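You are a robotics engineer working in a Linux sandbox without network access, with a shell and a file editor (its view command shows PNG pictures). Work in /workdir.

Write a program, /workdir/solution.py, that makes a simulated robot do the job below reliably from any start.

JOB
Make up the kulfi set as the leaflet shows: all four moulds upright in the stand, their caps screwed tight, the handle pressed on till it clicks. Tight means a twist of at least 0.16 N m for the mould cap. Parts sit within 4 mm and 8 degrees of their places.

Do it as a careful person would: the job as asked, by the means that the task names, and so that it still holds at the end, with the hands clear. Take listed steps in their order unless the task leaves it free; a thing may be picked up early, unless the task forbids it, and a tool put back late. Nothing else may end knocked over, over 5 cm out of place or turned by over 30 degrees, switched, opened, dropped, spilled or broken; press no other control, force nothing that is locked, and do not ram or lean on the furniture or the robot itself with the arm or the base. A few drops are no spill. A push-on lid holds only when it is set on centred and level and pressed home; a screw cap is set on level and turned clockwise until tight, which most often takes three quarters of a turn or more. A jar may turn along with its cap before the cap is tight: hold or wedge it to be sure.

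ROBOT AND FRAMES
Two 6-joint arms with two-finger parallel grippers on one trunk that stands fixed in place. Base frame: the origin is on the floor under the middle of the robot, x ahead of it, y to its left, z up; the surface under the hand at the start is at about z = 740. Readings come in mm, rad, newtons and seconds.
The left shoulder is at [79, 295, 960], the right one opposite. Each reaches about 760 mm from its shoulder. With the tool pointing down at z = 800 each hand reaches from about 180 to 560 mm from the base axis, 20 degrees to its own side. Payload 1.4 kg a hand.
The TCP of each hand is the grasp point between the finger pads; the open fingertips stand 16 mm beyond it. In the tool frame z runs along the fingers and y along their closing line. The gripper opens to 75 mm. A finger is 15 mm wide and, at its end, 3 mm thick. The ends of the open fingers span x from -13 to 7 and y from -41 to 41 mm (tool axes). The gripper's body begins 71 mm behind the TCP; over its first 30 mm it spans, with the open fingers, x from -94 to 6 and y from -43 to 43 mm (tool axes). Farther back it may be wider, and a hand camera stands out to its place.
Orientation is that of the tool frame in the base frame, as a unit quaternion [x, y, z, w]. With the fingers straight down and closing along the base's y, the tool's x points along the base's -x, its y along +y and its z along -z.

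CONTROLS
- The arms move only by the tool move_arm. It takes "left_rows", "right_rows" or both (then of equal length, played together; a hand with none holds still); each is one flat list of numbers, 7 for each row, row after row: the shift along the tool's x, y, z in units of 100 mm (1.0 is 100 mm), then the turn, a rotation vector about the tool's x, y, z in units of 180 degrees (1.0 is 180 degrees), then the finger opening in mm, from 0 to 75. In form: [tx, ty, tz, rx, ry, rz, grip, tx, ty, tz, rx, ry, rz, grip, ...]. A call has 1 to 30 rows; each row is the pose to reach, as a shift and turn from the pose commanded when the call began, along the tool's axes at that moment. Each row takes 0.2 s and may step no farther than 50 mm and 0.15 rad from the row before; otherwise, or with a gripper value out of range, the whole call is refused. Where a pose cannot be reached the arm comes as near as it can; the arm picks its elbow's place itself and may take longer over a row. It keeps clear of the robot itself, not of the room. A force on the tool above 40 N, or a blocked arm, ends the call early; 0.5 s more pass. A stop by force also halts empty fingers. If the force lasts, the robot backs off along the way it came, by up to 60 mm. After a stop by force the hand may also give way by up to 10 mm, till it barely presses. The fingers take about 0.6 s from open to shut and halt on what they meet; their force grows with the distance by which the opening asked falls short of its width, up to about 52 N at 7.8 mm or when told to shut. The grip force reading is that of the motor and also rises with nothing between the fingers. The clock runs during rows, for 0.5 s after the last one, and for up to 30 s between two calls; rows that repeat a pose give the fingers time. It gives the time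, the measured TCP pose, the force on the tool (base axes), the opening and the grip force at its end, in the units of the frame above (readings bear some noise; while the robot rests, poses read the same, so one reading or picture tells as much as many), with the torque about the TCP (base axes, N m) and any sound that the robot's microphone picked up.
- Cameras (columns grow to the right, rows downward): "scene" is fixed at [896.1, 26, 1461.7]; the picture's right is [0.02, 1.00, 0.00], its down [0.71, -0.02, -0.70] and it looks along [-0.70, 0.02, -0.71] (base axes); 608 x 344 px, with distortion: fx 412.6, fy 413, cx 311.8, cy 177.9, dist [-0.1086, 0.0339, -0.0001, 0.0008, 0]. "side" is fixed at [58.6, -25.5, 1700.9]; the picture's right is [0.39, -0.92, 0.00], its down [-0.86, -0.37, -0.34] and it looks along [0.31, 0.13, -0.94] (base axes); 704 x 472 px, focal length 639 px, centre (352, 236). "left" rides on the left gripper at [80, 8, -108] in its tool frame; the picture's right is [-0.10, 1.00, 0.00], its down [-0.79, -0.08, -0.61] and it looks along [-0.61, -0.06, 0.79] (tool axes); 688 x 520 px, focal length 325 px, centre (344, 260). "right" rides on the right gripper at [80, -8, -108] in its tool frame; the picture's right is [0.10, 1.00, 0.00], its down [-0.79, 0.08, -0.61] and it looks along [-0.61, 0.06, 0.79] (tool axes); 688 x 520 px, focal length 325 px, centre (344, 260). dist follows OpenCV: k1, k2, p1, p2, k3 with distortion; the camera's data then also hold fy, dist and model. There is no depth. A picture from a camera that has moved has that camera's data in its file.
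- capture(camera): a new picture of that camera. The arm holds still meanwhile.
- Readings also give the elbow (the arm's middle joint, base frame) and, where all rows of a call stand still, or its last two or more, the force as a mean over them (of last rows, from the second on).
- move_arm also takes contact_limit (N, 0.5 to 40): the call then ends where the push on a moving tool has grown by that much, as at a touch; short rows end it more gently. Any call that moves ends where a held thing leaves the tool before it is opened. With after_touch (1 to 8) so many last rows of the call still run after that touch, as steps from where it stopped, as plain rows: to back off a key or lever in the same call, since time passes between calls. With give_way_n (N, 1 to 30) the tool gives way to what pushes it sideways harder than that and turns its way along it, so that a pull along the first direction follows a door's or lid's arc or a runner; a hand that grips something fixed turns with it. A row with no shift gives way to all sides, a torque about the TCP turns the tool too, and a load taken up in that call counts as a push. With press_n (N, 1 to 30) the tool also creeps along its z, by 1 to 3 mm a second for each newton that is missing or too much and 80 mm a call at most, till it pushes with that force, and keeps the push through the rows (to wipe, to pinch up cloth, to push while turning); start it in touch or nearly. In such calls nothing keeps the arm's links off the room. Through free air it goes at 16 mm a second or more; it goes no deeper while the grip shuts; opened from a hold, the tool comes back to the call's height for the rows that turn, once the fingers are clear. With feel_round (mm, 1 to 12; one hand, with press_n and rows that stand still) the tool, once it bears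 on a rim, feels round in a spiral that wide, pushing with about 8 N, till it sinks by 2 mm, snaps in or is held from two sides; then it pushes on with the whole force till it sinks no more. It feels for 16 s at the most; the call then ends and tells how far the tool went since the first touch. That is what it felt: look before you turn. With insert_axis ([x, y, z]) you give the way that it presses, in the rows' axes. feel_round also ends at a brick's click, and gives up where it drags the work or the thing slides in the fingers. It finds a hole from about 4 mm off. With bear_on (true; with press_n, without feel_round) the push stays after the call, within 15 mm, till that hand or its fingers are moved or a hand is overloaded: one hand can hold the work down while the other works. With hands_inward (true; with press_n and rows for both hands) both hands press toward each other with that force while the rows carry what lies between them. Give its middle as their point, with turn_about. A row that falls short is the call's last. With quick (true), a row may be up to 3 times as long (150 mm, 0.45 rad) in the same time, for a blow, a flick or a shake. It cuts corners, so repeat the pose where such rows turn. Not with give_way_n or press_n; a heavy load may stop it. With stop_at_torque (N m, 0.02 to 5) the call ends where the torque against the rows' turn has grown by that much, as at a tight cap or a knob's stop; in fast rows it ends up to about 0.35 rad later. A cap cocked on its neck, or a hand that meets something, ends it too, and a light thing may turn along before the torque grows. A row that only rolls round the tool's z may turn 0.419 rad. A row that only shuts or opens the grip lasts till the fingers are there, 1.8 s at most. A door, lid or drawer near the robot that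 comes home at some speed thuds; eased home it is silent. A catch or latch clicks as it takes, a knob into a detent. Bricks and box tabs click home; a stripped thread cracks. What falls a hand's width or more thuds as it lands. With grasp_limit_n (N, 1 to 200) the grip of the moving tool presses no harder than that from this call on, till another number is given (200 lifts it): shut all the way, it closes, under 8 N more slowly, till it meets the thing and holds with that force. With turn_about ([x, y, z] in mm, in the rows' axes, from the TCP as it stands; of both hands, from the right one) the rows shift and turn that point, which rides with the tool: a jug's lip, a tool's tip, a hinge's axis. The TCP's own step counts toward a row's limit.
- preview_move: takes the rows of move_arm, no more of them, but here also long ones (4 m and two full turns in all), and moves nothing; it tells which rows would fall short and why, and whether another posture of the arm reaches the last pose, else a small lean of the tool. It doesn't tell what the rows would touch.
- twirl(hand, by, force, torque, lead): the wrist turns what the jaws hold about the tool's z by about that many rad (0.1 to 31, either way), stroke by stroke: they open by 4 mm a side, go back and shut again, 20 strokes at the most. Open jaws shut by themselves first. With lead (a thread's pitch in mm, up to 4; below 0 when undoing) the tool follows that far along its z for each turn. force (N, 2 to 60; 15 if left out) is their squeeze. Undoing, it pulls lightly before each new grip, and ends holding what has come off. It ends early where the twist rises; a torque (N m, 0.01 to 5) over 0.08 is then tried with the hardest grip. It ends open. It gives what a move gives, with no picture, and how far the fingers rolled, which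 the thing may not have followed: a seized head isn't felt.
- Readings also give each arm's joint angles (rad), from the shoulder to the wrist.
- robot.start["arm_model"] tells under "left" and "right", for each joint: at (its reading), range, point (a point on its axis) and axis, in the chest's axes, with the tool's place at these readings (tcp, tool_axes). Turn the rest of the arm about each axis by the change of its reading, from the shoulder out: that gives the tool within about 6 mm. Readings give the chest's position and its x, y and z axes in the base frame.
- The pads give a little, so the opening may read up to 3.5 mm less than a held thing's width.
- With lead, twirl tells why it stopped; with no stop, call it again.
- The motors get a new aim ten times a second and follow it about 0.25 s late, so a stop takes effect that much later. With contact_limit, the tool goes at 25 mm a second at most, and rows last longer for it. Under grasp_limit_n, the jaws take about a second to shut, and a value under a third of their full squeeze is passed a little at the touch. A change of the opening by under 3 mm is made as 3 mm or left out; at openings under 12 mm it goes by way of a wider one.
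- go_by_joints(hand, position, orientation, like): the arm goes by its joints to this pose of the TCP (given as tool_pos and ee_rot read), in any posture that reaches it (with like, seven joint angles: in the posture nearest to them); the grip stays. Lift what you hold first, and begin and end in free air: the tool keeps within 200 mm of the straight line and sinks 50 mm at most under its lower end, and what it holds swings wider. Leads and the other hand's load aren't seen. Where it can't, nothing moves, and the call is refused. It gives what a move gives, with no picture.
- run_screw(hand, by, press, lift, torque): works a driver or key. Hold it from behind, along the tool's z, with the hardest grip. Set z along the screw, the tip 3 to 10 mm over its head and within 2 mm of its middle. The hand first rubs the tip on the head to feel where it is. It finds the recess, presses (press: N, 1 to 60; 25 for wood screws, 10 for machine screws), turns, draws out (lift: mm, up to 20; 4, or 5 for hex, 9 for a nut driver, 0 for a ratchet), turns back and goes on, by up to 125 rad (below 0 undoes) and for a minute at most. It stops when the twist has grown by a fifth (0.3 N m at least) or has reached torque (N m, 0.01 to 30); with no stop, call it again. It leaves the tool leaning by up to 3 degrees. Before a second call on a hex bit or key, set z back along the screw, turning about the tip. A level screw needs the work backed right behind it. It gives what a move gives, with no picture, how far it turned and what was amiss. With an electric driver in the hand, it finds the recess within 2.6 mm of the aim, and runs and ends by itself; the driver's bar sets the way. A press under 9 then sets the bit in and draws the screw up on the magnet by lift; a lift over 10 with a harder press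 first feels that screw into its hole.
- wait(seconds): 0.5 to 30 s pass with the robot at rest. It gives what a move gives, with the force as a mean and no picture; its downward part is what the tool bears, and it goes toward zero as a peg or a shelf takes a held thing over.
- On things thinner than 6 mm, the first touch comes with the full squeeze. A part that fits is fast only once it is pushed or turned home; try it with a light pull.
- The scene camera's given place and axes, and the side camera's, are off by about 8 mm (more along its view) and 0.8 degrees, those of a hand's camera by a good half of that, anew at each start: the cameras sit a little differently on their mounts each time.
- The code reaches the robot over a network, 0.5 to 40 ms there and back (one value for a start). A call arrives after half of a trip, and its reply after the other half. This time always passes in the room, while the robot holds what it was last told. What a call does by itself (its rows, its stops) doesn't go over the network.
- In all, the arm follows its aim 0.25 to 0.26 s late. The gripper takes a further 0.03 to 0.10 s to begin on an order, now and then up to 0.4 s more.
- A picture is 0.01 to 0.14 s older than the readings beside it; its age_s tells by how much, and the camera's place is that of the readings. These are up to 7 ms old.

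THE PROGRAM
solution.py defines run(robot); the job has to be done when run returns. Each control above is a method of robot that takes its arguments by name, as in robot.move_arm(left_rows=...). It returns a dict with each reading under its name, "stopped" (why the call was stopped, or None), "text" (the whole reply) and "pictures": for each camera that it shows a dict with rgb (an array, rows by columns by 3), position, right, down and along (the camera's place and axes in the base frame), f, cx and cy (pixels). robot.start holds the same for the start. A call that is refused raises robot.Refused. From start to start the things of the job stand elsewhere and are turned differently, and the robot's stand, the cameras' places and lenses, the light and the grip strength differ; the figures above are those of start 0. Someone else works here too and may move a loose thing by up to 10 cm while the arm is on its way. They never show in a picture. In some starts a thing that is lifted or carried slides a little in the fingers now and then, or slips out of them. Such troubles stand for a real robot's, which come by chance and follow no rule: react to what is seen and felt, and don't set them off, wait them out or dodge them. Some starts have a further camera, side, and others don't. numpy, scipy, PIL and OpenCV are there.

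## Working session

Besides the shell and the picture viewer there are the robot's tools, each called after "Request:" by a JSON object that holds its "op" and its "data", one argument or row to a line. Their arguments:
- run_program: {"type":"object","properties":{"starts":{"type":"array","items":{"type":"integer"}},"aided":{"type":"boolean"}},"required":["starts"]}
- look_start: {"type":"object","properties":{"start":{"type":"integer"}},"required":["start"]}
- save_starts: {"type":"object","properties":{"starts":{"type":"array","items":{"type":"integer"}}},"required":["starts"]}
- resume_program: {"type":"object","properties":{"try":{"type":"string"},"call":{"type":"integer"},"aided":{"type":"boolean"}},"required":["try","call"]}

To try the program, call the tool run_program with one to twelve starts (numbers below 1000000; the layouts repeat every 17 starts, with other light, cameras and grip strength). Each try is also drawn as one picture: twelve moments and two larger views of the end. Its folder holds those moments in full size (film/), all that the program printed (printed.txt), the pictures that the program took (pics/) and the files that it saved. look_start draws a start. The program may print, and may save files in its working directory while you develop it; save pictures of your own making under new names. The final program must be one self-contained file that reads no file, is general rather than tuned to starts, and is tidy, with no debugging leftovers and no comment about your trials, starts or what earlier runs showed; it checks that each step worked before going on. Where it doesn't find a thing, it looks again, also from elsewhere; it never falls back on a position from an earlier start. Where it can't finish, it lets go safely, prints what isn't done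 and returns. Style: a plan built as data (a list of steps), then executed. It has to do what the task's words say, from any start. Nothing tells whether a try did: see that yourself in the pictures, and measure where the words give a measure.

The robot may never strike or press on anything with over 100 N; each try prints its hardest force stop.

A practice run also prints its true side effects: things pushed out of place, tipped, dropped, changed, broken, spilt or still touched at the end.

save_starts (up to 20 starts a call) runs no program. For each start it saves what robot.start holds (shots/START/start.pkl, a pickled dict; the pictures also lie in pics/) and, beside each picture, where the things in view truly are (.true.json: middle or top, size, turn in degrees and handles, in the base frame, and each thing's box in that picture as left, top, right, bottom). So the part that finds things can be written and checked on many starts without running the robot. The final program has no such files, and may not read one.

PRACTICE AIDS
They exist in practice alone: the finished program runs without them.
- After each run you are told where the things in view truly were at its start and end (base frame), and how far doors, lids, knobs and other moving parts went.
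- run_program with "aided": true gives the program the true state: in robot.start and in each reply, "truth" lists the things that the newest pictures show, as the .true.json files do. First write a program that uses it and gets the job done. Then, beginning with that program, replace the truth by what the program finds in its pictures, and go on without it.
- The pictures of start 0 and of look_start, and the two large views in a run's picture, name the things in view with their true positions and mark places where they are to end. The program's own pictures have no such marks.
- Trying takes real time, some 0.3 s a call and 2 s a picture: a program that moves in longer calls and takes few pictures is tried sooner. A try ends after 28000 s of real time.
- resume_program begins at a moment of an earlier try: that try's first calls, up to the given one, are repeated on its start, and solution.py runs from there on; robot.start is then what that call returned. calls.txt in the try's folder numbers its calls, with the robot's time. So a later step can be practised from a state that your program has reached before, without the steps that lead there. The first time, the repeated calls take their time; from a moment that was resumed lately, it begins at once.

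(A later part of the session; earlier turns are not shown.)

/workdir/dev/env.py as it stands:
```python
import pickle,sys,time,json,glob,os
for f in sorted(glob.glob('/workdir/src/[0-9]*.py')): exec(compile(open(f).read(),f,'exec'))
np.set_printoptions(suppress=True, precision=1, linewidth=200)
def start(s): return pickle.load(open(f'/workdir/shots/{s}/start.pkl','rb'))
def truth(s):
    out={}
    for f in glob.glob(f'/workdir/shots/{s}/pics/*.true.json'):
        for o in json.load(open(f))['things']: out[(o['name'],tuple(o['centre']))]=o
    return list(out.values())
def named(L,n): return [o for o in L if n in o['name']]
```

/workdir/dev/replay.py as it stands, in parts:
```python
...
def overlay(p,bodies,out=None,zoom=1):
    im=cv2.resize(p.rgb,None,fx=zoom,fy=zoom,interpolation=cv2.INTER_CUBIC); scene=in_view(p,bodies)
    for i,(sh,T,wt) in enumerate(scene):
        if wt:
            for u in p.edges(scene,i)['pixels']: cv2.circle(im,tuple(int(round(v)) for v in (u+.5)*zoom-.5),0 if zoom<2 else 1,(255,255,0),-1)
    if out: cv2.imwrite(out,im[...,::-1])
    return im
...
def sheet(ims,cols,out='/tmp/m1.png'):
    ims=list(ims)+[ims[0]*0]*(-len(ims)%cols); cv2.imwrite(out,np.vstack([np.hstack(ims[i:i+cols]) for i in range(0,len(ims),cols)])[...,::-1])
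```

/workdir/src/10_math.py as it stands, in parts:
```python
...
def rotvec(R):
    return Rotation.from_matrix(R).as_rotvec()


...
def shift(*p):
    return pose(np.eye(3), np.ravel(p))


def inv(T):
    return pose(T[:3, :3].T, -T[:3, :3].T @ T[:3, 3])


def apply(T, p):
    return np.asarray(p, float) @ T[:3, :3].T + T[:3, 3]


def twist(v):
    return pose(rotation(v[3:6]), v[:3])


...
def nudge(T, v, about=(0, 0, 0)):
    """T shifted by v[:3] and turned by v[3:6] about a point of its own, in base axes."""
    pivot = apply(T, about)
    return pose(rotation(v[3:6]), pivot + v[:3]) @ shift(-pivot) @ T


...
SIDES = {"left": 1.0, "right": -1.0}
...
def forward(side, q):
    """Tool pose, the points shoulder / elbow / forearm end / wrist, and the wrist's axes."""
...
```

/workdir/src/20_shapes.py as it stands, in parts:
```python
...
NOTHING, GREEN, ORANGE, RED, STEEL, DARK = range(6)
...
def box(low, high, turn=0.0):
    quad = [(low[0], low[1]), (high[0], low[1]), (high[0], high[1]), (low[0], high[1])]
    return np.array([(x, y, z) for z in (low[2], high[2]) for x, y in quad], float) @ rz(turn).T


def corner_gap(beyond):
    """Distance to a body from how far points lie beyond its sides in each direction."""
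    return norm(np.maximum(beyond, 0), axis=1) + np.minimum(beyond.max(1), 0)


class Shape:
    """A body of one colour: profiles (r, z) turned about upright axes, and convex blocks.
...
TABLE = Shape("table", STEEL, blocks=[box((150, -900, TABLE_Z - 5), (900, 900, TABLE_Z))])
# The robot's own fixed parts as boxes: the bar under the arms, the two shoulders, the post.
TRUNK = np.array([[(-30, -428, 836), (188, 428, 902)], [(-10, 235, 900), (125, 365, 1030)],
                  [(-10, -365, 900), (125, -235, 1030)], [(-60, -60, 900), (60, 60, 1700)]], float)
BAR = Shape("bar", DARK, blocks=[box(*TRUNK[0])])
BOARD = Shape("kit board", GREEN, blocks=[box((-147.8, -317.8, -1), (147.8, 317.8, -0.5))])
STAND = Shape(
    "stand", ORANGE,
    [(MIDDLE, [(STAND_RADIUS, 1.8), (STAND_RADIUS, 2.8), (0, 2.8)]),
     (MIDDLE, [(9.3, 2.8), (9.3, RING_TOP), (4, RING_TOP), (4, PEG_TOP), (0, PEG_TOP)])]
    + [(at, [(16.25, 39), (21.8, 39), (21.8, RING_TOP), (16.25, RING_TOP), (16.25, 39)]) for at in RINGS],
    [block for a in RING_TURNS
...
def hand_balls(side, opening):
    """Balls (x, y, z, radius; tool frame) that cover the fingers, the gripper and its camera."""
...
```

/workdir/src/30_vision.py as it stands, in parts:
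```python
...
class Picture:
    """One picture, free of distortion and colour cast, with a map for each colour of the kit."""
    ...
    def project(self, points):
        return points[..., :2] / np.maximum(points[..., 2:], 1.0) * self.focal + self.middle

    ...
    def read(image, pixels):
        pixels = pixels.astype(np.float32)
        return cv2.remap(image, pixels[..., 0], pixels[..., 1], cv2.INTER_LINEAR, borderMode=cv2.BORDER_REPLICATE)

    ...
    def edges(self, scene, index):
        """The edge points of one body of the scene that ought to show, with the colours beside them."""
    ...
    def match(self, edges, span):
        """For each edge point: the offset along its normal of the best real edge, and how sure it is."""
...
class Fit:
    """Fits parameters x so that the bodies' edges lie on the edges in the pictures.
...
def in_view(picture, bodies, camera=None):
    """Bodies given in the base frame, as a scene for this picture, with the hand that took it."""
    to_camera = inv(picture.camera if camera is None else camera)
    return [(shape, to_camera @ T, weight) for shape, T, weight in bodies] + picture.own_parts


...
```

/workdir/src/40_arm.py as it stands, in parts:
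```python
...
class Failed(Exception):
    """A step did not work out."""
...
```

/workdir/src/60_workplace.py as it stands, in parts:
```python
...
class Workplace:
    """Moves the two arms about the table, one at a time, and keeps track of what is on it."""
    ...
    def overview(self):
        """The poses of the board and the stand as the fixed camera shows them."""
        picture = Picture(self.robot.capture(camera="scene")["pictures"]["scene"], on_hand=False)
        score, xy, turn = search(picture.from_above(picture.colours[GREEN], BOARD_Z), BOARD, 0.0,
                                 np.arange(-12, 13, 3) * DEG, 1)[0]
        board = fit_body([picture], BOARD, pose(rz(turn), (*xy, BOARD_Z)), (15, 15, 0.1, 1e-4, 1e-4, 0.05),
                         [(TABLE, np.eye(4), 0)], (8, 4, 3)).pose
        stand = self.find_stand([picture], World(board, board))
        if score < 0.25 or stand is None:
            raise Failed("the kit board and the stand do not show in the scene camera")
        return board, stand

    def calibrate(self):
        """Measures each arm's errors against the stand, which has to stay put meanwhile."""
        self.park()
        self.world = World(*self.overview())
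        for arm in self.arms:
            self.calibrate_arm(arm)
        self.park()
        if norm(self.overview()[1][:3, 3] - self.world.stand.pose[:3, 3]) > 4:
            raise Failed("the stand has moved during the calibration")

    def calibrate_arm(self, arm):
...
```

View /tmp/m1.png

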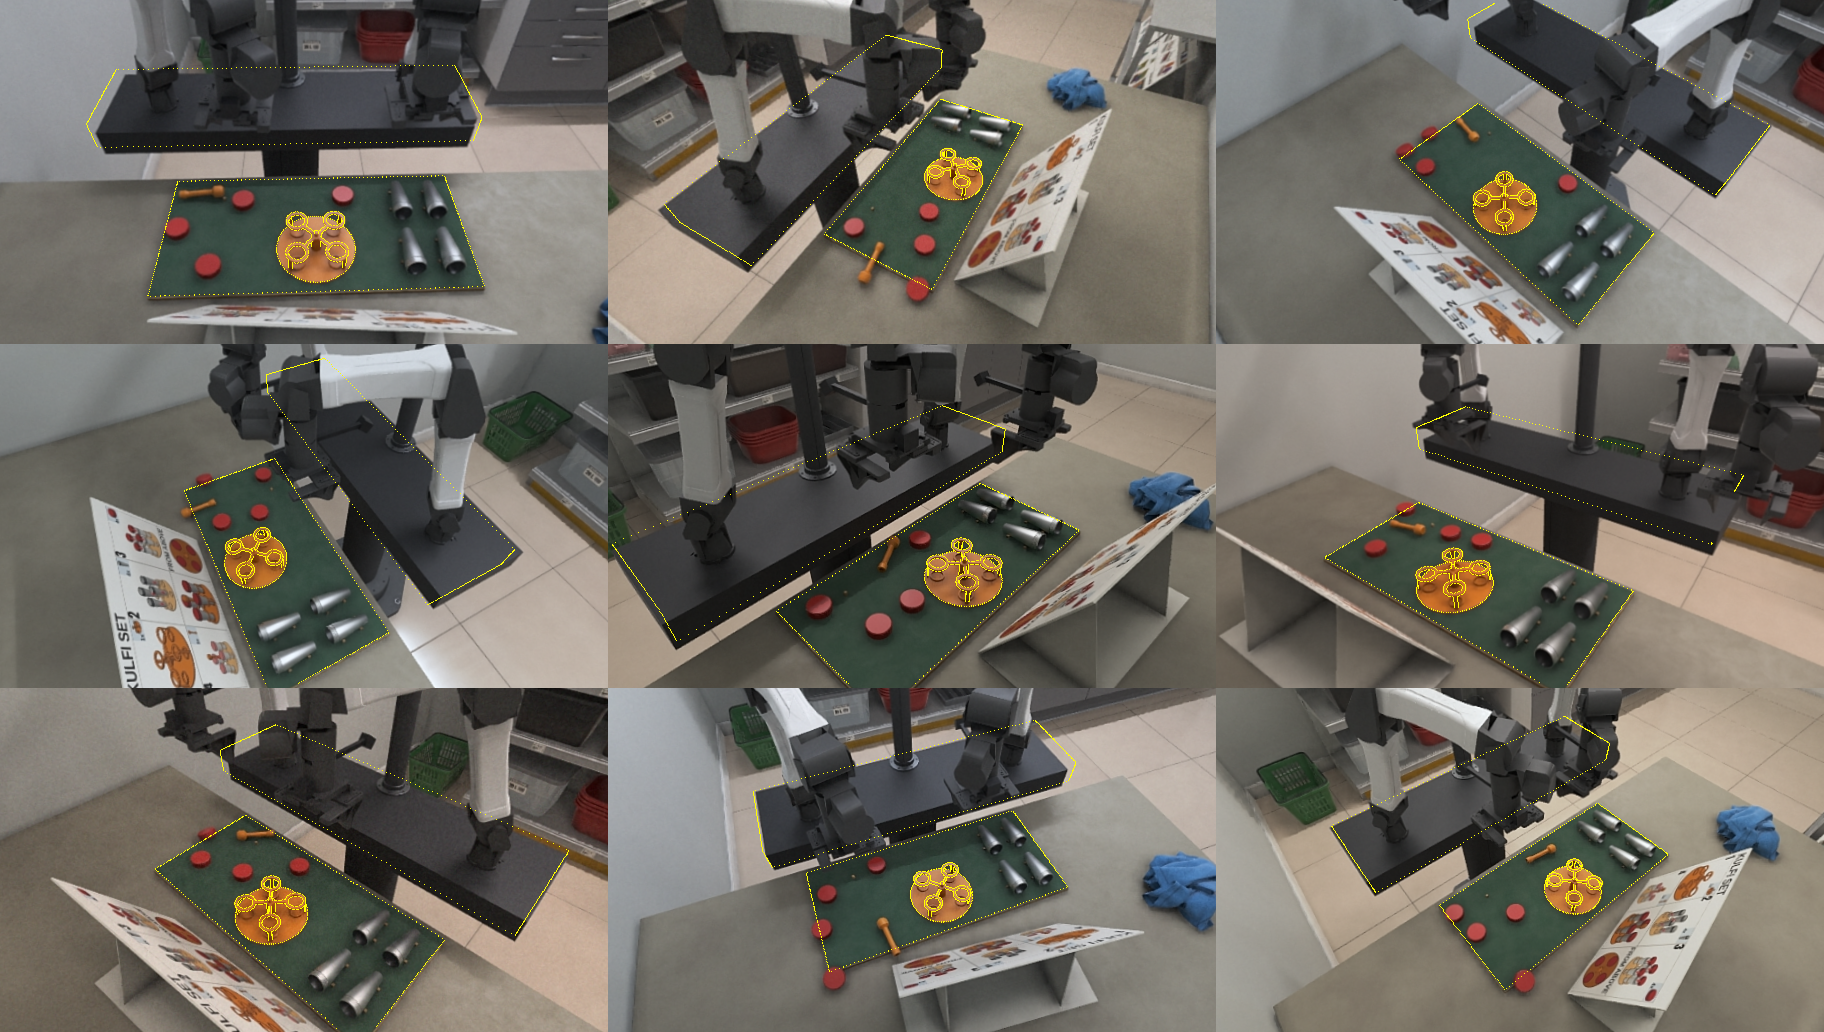

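```bash
cd /workdir; cat > /tmp/t.py <<'E'
exec(open('/workdir/dev/replay.py').read())
low,high=np.array([-30,-420,826.]),np.array([190,420,888.])
D=[]
for k in range(17):
    st=start(k); T=truth(k); b=np.array(named(T,'board')[0]['centre'])
    p=Picture(st['pictures']['scene'],False); p.c0=p.camera
    bodies=[(BOARD,shift(*b[:2],752),1),(STAND,shift(b[0]+50,b[1],752),1),(TABLE,np.eye(4),0)]
    f=Fit([p],lambda x:[in_view(p,bodies,p.camera@twist(x))],[8]*3+[.014]*3,(14,8,4,3)); p.camera=p.camera@twist(f.x)
    if k!=4: D.append((p,bodies))
for span in (10,6,4,3):
    bar=Shape('bar',DARK,blocks=[box(low,high)]); L=[]
    for p,bodies in D:
        e=p.edges(in_view(p,[(bar,np.eye(4),1)]),0); o,sc=p.match(e,span); m=sc>.3
        L.append((p,(e['points'][m]-low)/(high-low),e['normals'][m],(e['pixels']*e['normals']).sum(1)[m]+o[m]))
    res=lambda x:np.concatenate([(p.project(apply(inv(p.camera),x[:3]+u*(x[3:]-x[:3])))*n).sum(1)-a for p,u,n,a in L])
    r=least_squares(res,np.r_[low,high],loss='cauchy'); low,high=r.x[:3],r.x[3:]; print(low,high,np.median(abs(r.fun)),len(r.fun))
sheet([overlay(p,b+[(bar,np.eye(4),1)]) for p,b in D[:6]],3)
BARX=bar
for k in range(17):
    st=start(k); T=truth(k); b=np.array(named(T,'board')[0]['centre'])
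    class R:
        start=st
        def capture(s,camera): return s.start
    try: B,S=Workplace(R()).overview()
    except Failed: continue
    p=Picture(st['pictures']['scene'],False)
    pl=lambda T,v: nudge(T,np.r_[v[:2],0,0,0,v[2]])
    def layout(x):
        c=p.camera@twist(x[:6]); both=pl(B,x[6:9])@inv(B)
        return [in_view(p,[(BARX,np.eye(4),1),(BOARD,both@B,1),(STAND,pl(both@S,x[9:]),1),(TABLE,np.eye(4),0)],c)]
    f=Fit([p],layout,[6,6,10]+[.012]*3+[20,20,.03,4,4,.02],(14,10,6,4,3,3)); x=f.x; both=pl(B,x[6:9])@inv(B); S2=pl(both@S,x[9:])
    print(k,'before',S[:2,3]-b[:2]-(50,0),'after',S2[:2,3]-b[:2]-(50,0),np.degrees(rotvec(S2[:3,:3])[2]).round(1),(both@B)[:2,3]-b[:2],round(f.share,2))
E
python3 /tmp/t.py
```

```text
[ -79.6 -433.7  793.5] [161.8 433.  857.2] 0.3050652349592866 3134
[ -80.1 -433.8  793.5] [161.9 432.9 857.1] 0.21239283462836056 3017
[ -80.1 -433.8  793.5] [161.9 432.9 857.1] 0.1992977558342659 2894
[ -80.1 -433.8  793.5] [161.9 432.9 857. ] 0.19231932691739217 2818
0 before [-12.3  -8.4] after [0.4 0.8] 0.1 [0.2 0. ] 0.79
1 before [8.6 1.8] after [0.4 2.7] 0.3 [-0.   1.3] 0.8
2 before [13.4  7.5] after [ 1.3 -1.2] 0.3 [0.7 0.3] 0.72
3 before [-11.3  -6.7] after [-0.6  0.2] 0.3 [-1.6 -0.5] 0.73
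5 before [-7.3  4. ] after [1.3 0.3] 0.1 [1.2 0.4] 0.85
6 before [4.3 5.6] after [1.1 0.8] -0.2 [0.2 0.5] 0.84
7 before [ 0.1 -8.1] after [2.2 0.9] 0.0 [1.5 0. ] 0.76
8 before [7.7 7.5] after [-0.6  1.2] 0.2 [-0.6  0.5] 0.79
9 before [8.3 7.9] after [ 0.2 -0.9] -0.1 [-0.1 -0.4] 0.77
10 before [-3.4 11.2] after [-0.1  4.7] -0.2 [-0.3  4.9] 0.68
11 before [-14.4 -11.7] after [-1.9  0.5] 0.1 [-2.3  0.4] 0.86
12 before [18.3 -0.8] after [ 0.6 -2. ] -0.3 [ 0.  -2.3] 0.85
13 before [15.8  7.8] after [0.4 0.3] 0.1 [-0.3  0.3] 0.84
14 before [13.8 -5.9] after [ 1.3 -0.4] -0.2 [ 1.  -0.5] 0.86
15 before [-4.  -1.1] after [1.1 0.9] 0.4 [ 0.6 -2.8] 0.75
16 before [-3.7 21.9] after [0.2 1.2] -0.2 [-0.1  0.7] 0.69
```

View /tmp/m1.png

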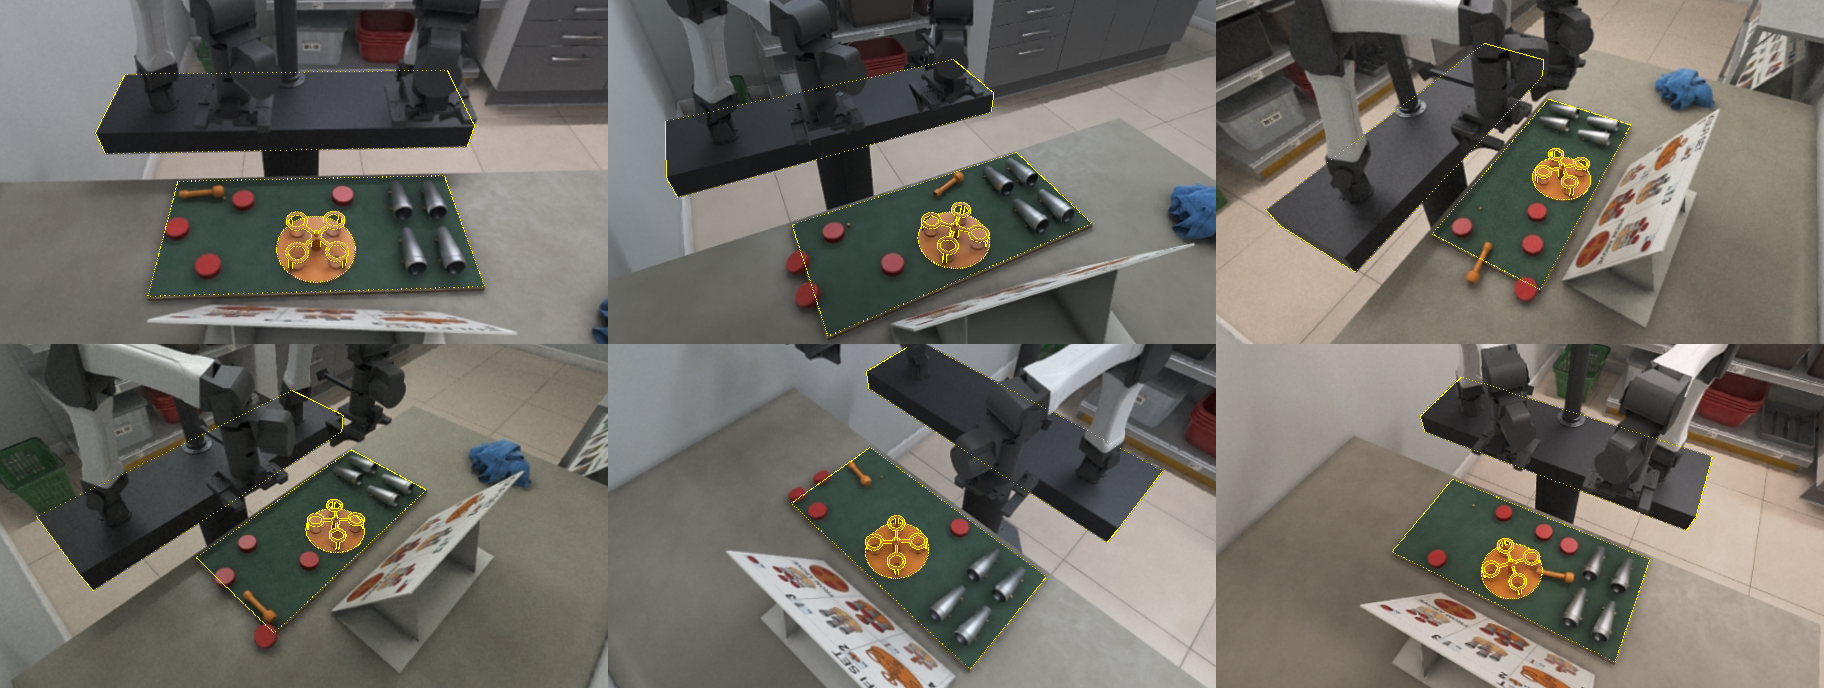

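```bash
cd /workdir
python3 - <<'E'
p='/workdir/src/20_shapes.py'; s=open(p).read()
s=s.replace('''TRUNK = np.array([[(-30, -428, 836), (188, 428, 902)], [(-10, 235, 900), (125, 365, 1030)],
                  [(-10, -365, 900), (125, -235, 1030)], [(-60, -60, 900), (60, 60, 1700)]], float)''','''TRUNK = np.array([[(-80, -433.3, 793.5), (162, 433.3, 857)], [(0, 240, 857), (120, 360, 1020)],
                  [(0, -360, 857), (120, -240, 1020)], [(-60, -40, 857), (20, 40, 1700)]], float)''')
open(p,'w').write(s)
p='/workdir/src/60_workplace.py'; s=open(p).read()
s=s.replace('''        """The poses of the board and the stand as the fixed camera shows them."""''','''        """The poses of the board and the stand, from the fixed camera, itself fitted to the robot's bar."""''')
s=s.replace('''            raise Failed("the kit board and the stand do not show in the scene camera")
        return board, stand
''','''            raise Failed("the kit board and the stand do not show in the scene camera")

        def poses(x):
            both = nudge(board, np.r_[x[6:8], 0, 0, 0, x[8]])
            return both, nudge(both @ inv(board) @ stand, np.r_[x[9:11], 0, 0, 0, x[11]])

        def layout(x):
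            bodies = [(BAR, np.eye(4), 1), (TABLE, np.eye(4), 0), *zip((BOARD, STAND), poses(x), (1, 1))]
            return [in_view(picture, bodies, picture.camera @ twist(x[:6]))]

        spread = [6, 6, 10] + [0.012] * 3 + [20, 20, 0.03, 4, 4, 0.02]
        return poses(Fit([picture], layout, spread, (14, 10, 6, 4, 3, 3)).x)
''')
open(p,'w').write(s)
E
cat > /tmp/t.py <<'E'
exec(open('/workdir/dev/replay.py').read())
for run,s in (('006_start0',0),('006_start13',13)):
    log=pickle.load(open(f'runs/{run}/log.pkl','rb'))
    for n,k,r,c in log:
        if n=='move_arm':
            h='left' if 'left_rows' in k else 'right'; side=SIDES[h]
            T=forward(side,np.array(r[h+'_joint angles'])[[0,1,3,4,5,6]])[0]; B=hand_balls(side,75); P_=apply(T,B[:,:3])
            g=[(corner_gap(np.maximum(lo-P_,P_-hi))-B[:,3]) for lo,hi in TRUNK]; m=np.min(g)
            if 'meet' in r['text'] or m<30: print(run,h,'meet' in r['text'],round(m,1),np.unravel_index(np.argmin(g),np.shape(g))[0],B[np.argmin(np.min(g,0))],T[:3,3],T[:3,2], [l for l in r['text'].split('\n') if 'meet' in l][:1])
E
python3 /tmp/t.py | cut -c1-330
```

```text
006_start0 left False 6.5 0 [  84.    8. -113.   20.] [319.2  67.3 851.1] [ 0.8 -0.3 -0.5] []
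006_start0 left False 12.6 0 [  84.    8. -113.   20.] [323.5  73.8 853.5] [ 0.8 -0.3 -0.5] []
006_start0 left False 8.1 0 [  84.    8. -113.   20.] [320.8  66.3 852. ] [ 0.8 -0.3 -0.5] []
006_start0 left True 6.1 0 [  84.    8. -113.   20.] [319.2  65.6 851.4] [ 0.8 -0.3 -0.5] ["left hand out of reach, approached as far as the arm can: row 1 (row 1: the arm would meet the robot's body; short by 9.0 mm and 0.052 rad)"]
006_start0 left False 12.3 0 [  84.    8. -113.   20.] [323.2  72.6 852.4] [ 0.8 -0.3 -0.5] []
006_start0 left False 19.3 0 [  84.    8. -113.   20.] [322.9  80.8 859.6] [ 0.7 -0.2 -0.7] []
006_start0 left False 27.1 0 [  84.    8. -113.   20.] [345.4  54.3 848. ] [ 0.8 -0.2 -0.6] []
006_start0 left False 19.3 0 [  84.    8. -113.   20.] [321.3 118.7 846.5] [ 0.7 -0.4 -0.6] []
006_start0 right False 12.5 0 [  84.   -8. -113.   20.] [300.7  46.6 863.5] [ 0.7  0.2 -0.7] []
006_start0 right False 27.0 0 [  84.   -8. -113.   20.] [310.3 -84.6 890.3] [ 0.5  0.7 -0.5] []
006_start0 right False 27.8 0 [  84.   -8. -113.   20.] [310.9 -83.9 891.9] [ 0.5  0.7 -0.5] []
006_start0 right False 20.2 0 [  84.   -8. -113.   20.] [304.6 -88.9 884.7] [ 0.5  0.7 -0.4] []
006_start0 right False 25.2 0 [  84.   -8. -113.   20.] [308.8 -84.8 888.3] [ 0.5  0.7 -0.5] []
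006_start13 left False 6.3 0 [  84.    8. -113.   20.] [319.2  17.4 851.3] [ 0.8 -0.3 -0.5] []
006_start13 left False 8.0 0 [  84.    8. -113.   20.] [318.7  25.7 854.5] [ 0.7 -0.2 -0.7] []
006_start13 left False 18.0 0 [  84.    8. -113.   20.] [322.5  31.5 856.2] [ 0.7 -0.2 -0.7] []
006_start13 left False 8.5 0 [  84.    8. -113.   20.] [318.7  23.5 855.4] [ 0.7 -0.2 -0.7] []
006_start13 left True 2.4 0 [  84.    8. -113.   20.] [315.6  21.8 852.2] [ 0.7 -0.1 -0.7] ["left hand out of reach, approached as far as the arm can: row 1 (row 1: the arm would meet the robot's body; short by 5.0 mm and 0.035 rad)"]
006_start13 left False 11.4 0 [  84.    8. -113.   20.] [319.6  28.4 853.4] [ 0.7 -0.2 -0.7] []
006_start13 left False 29.4 0 [  84.    8. -113.   20.] [347.3  12.4 850.1] [ 0.8 -0.2 -0.6] []
006_start13 left False 26.1 0 [  84.    8. -113.   20.] [327.3  78.1 852.6] [ 0.7 -0.4 -0.6] []
006_start13 left False 27.7 0 [  84.    8. -113.   20.] [327.6  36.7 849.2] [ 0.6 -0.3 -0.7] []
006_start13 left False 7.7 3 [  84.    8. -113.   20.] [107.   77.  920.8] [-0. -0. -1.] []
006_start13 right False 13.3 0 [  84.   -8. -113.   20.] [300.9  -3.9 863.5] [ 0.7  0.2 -0.7] []
```

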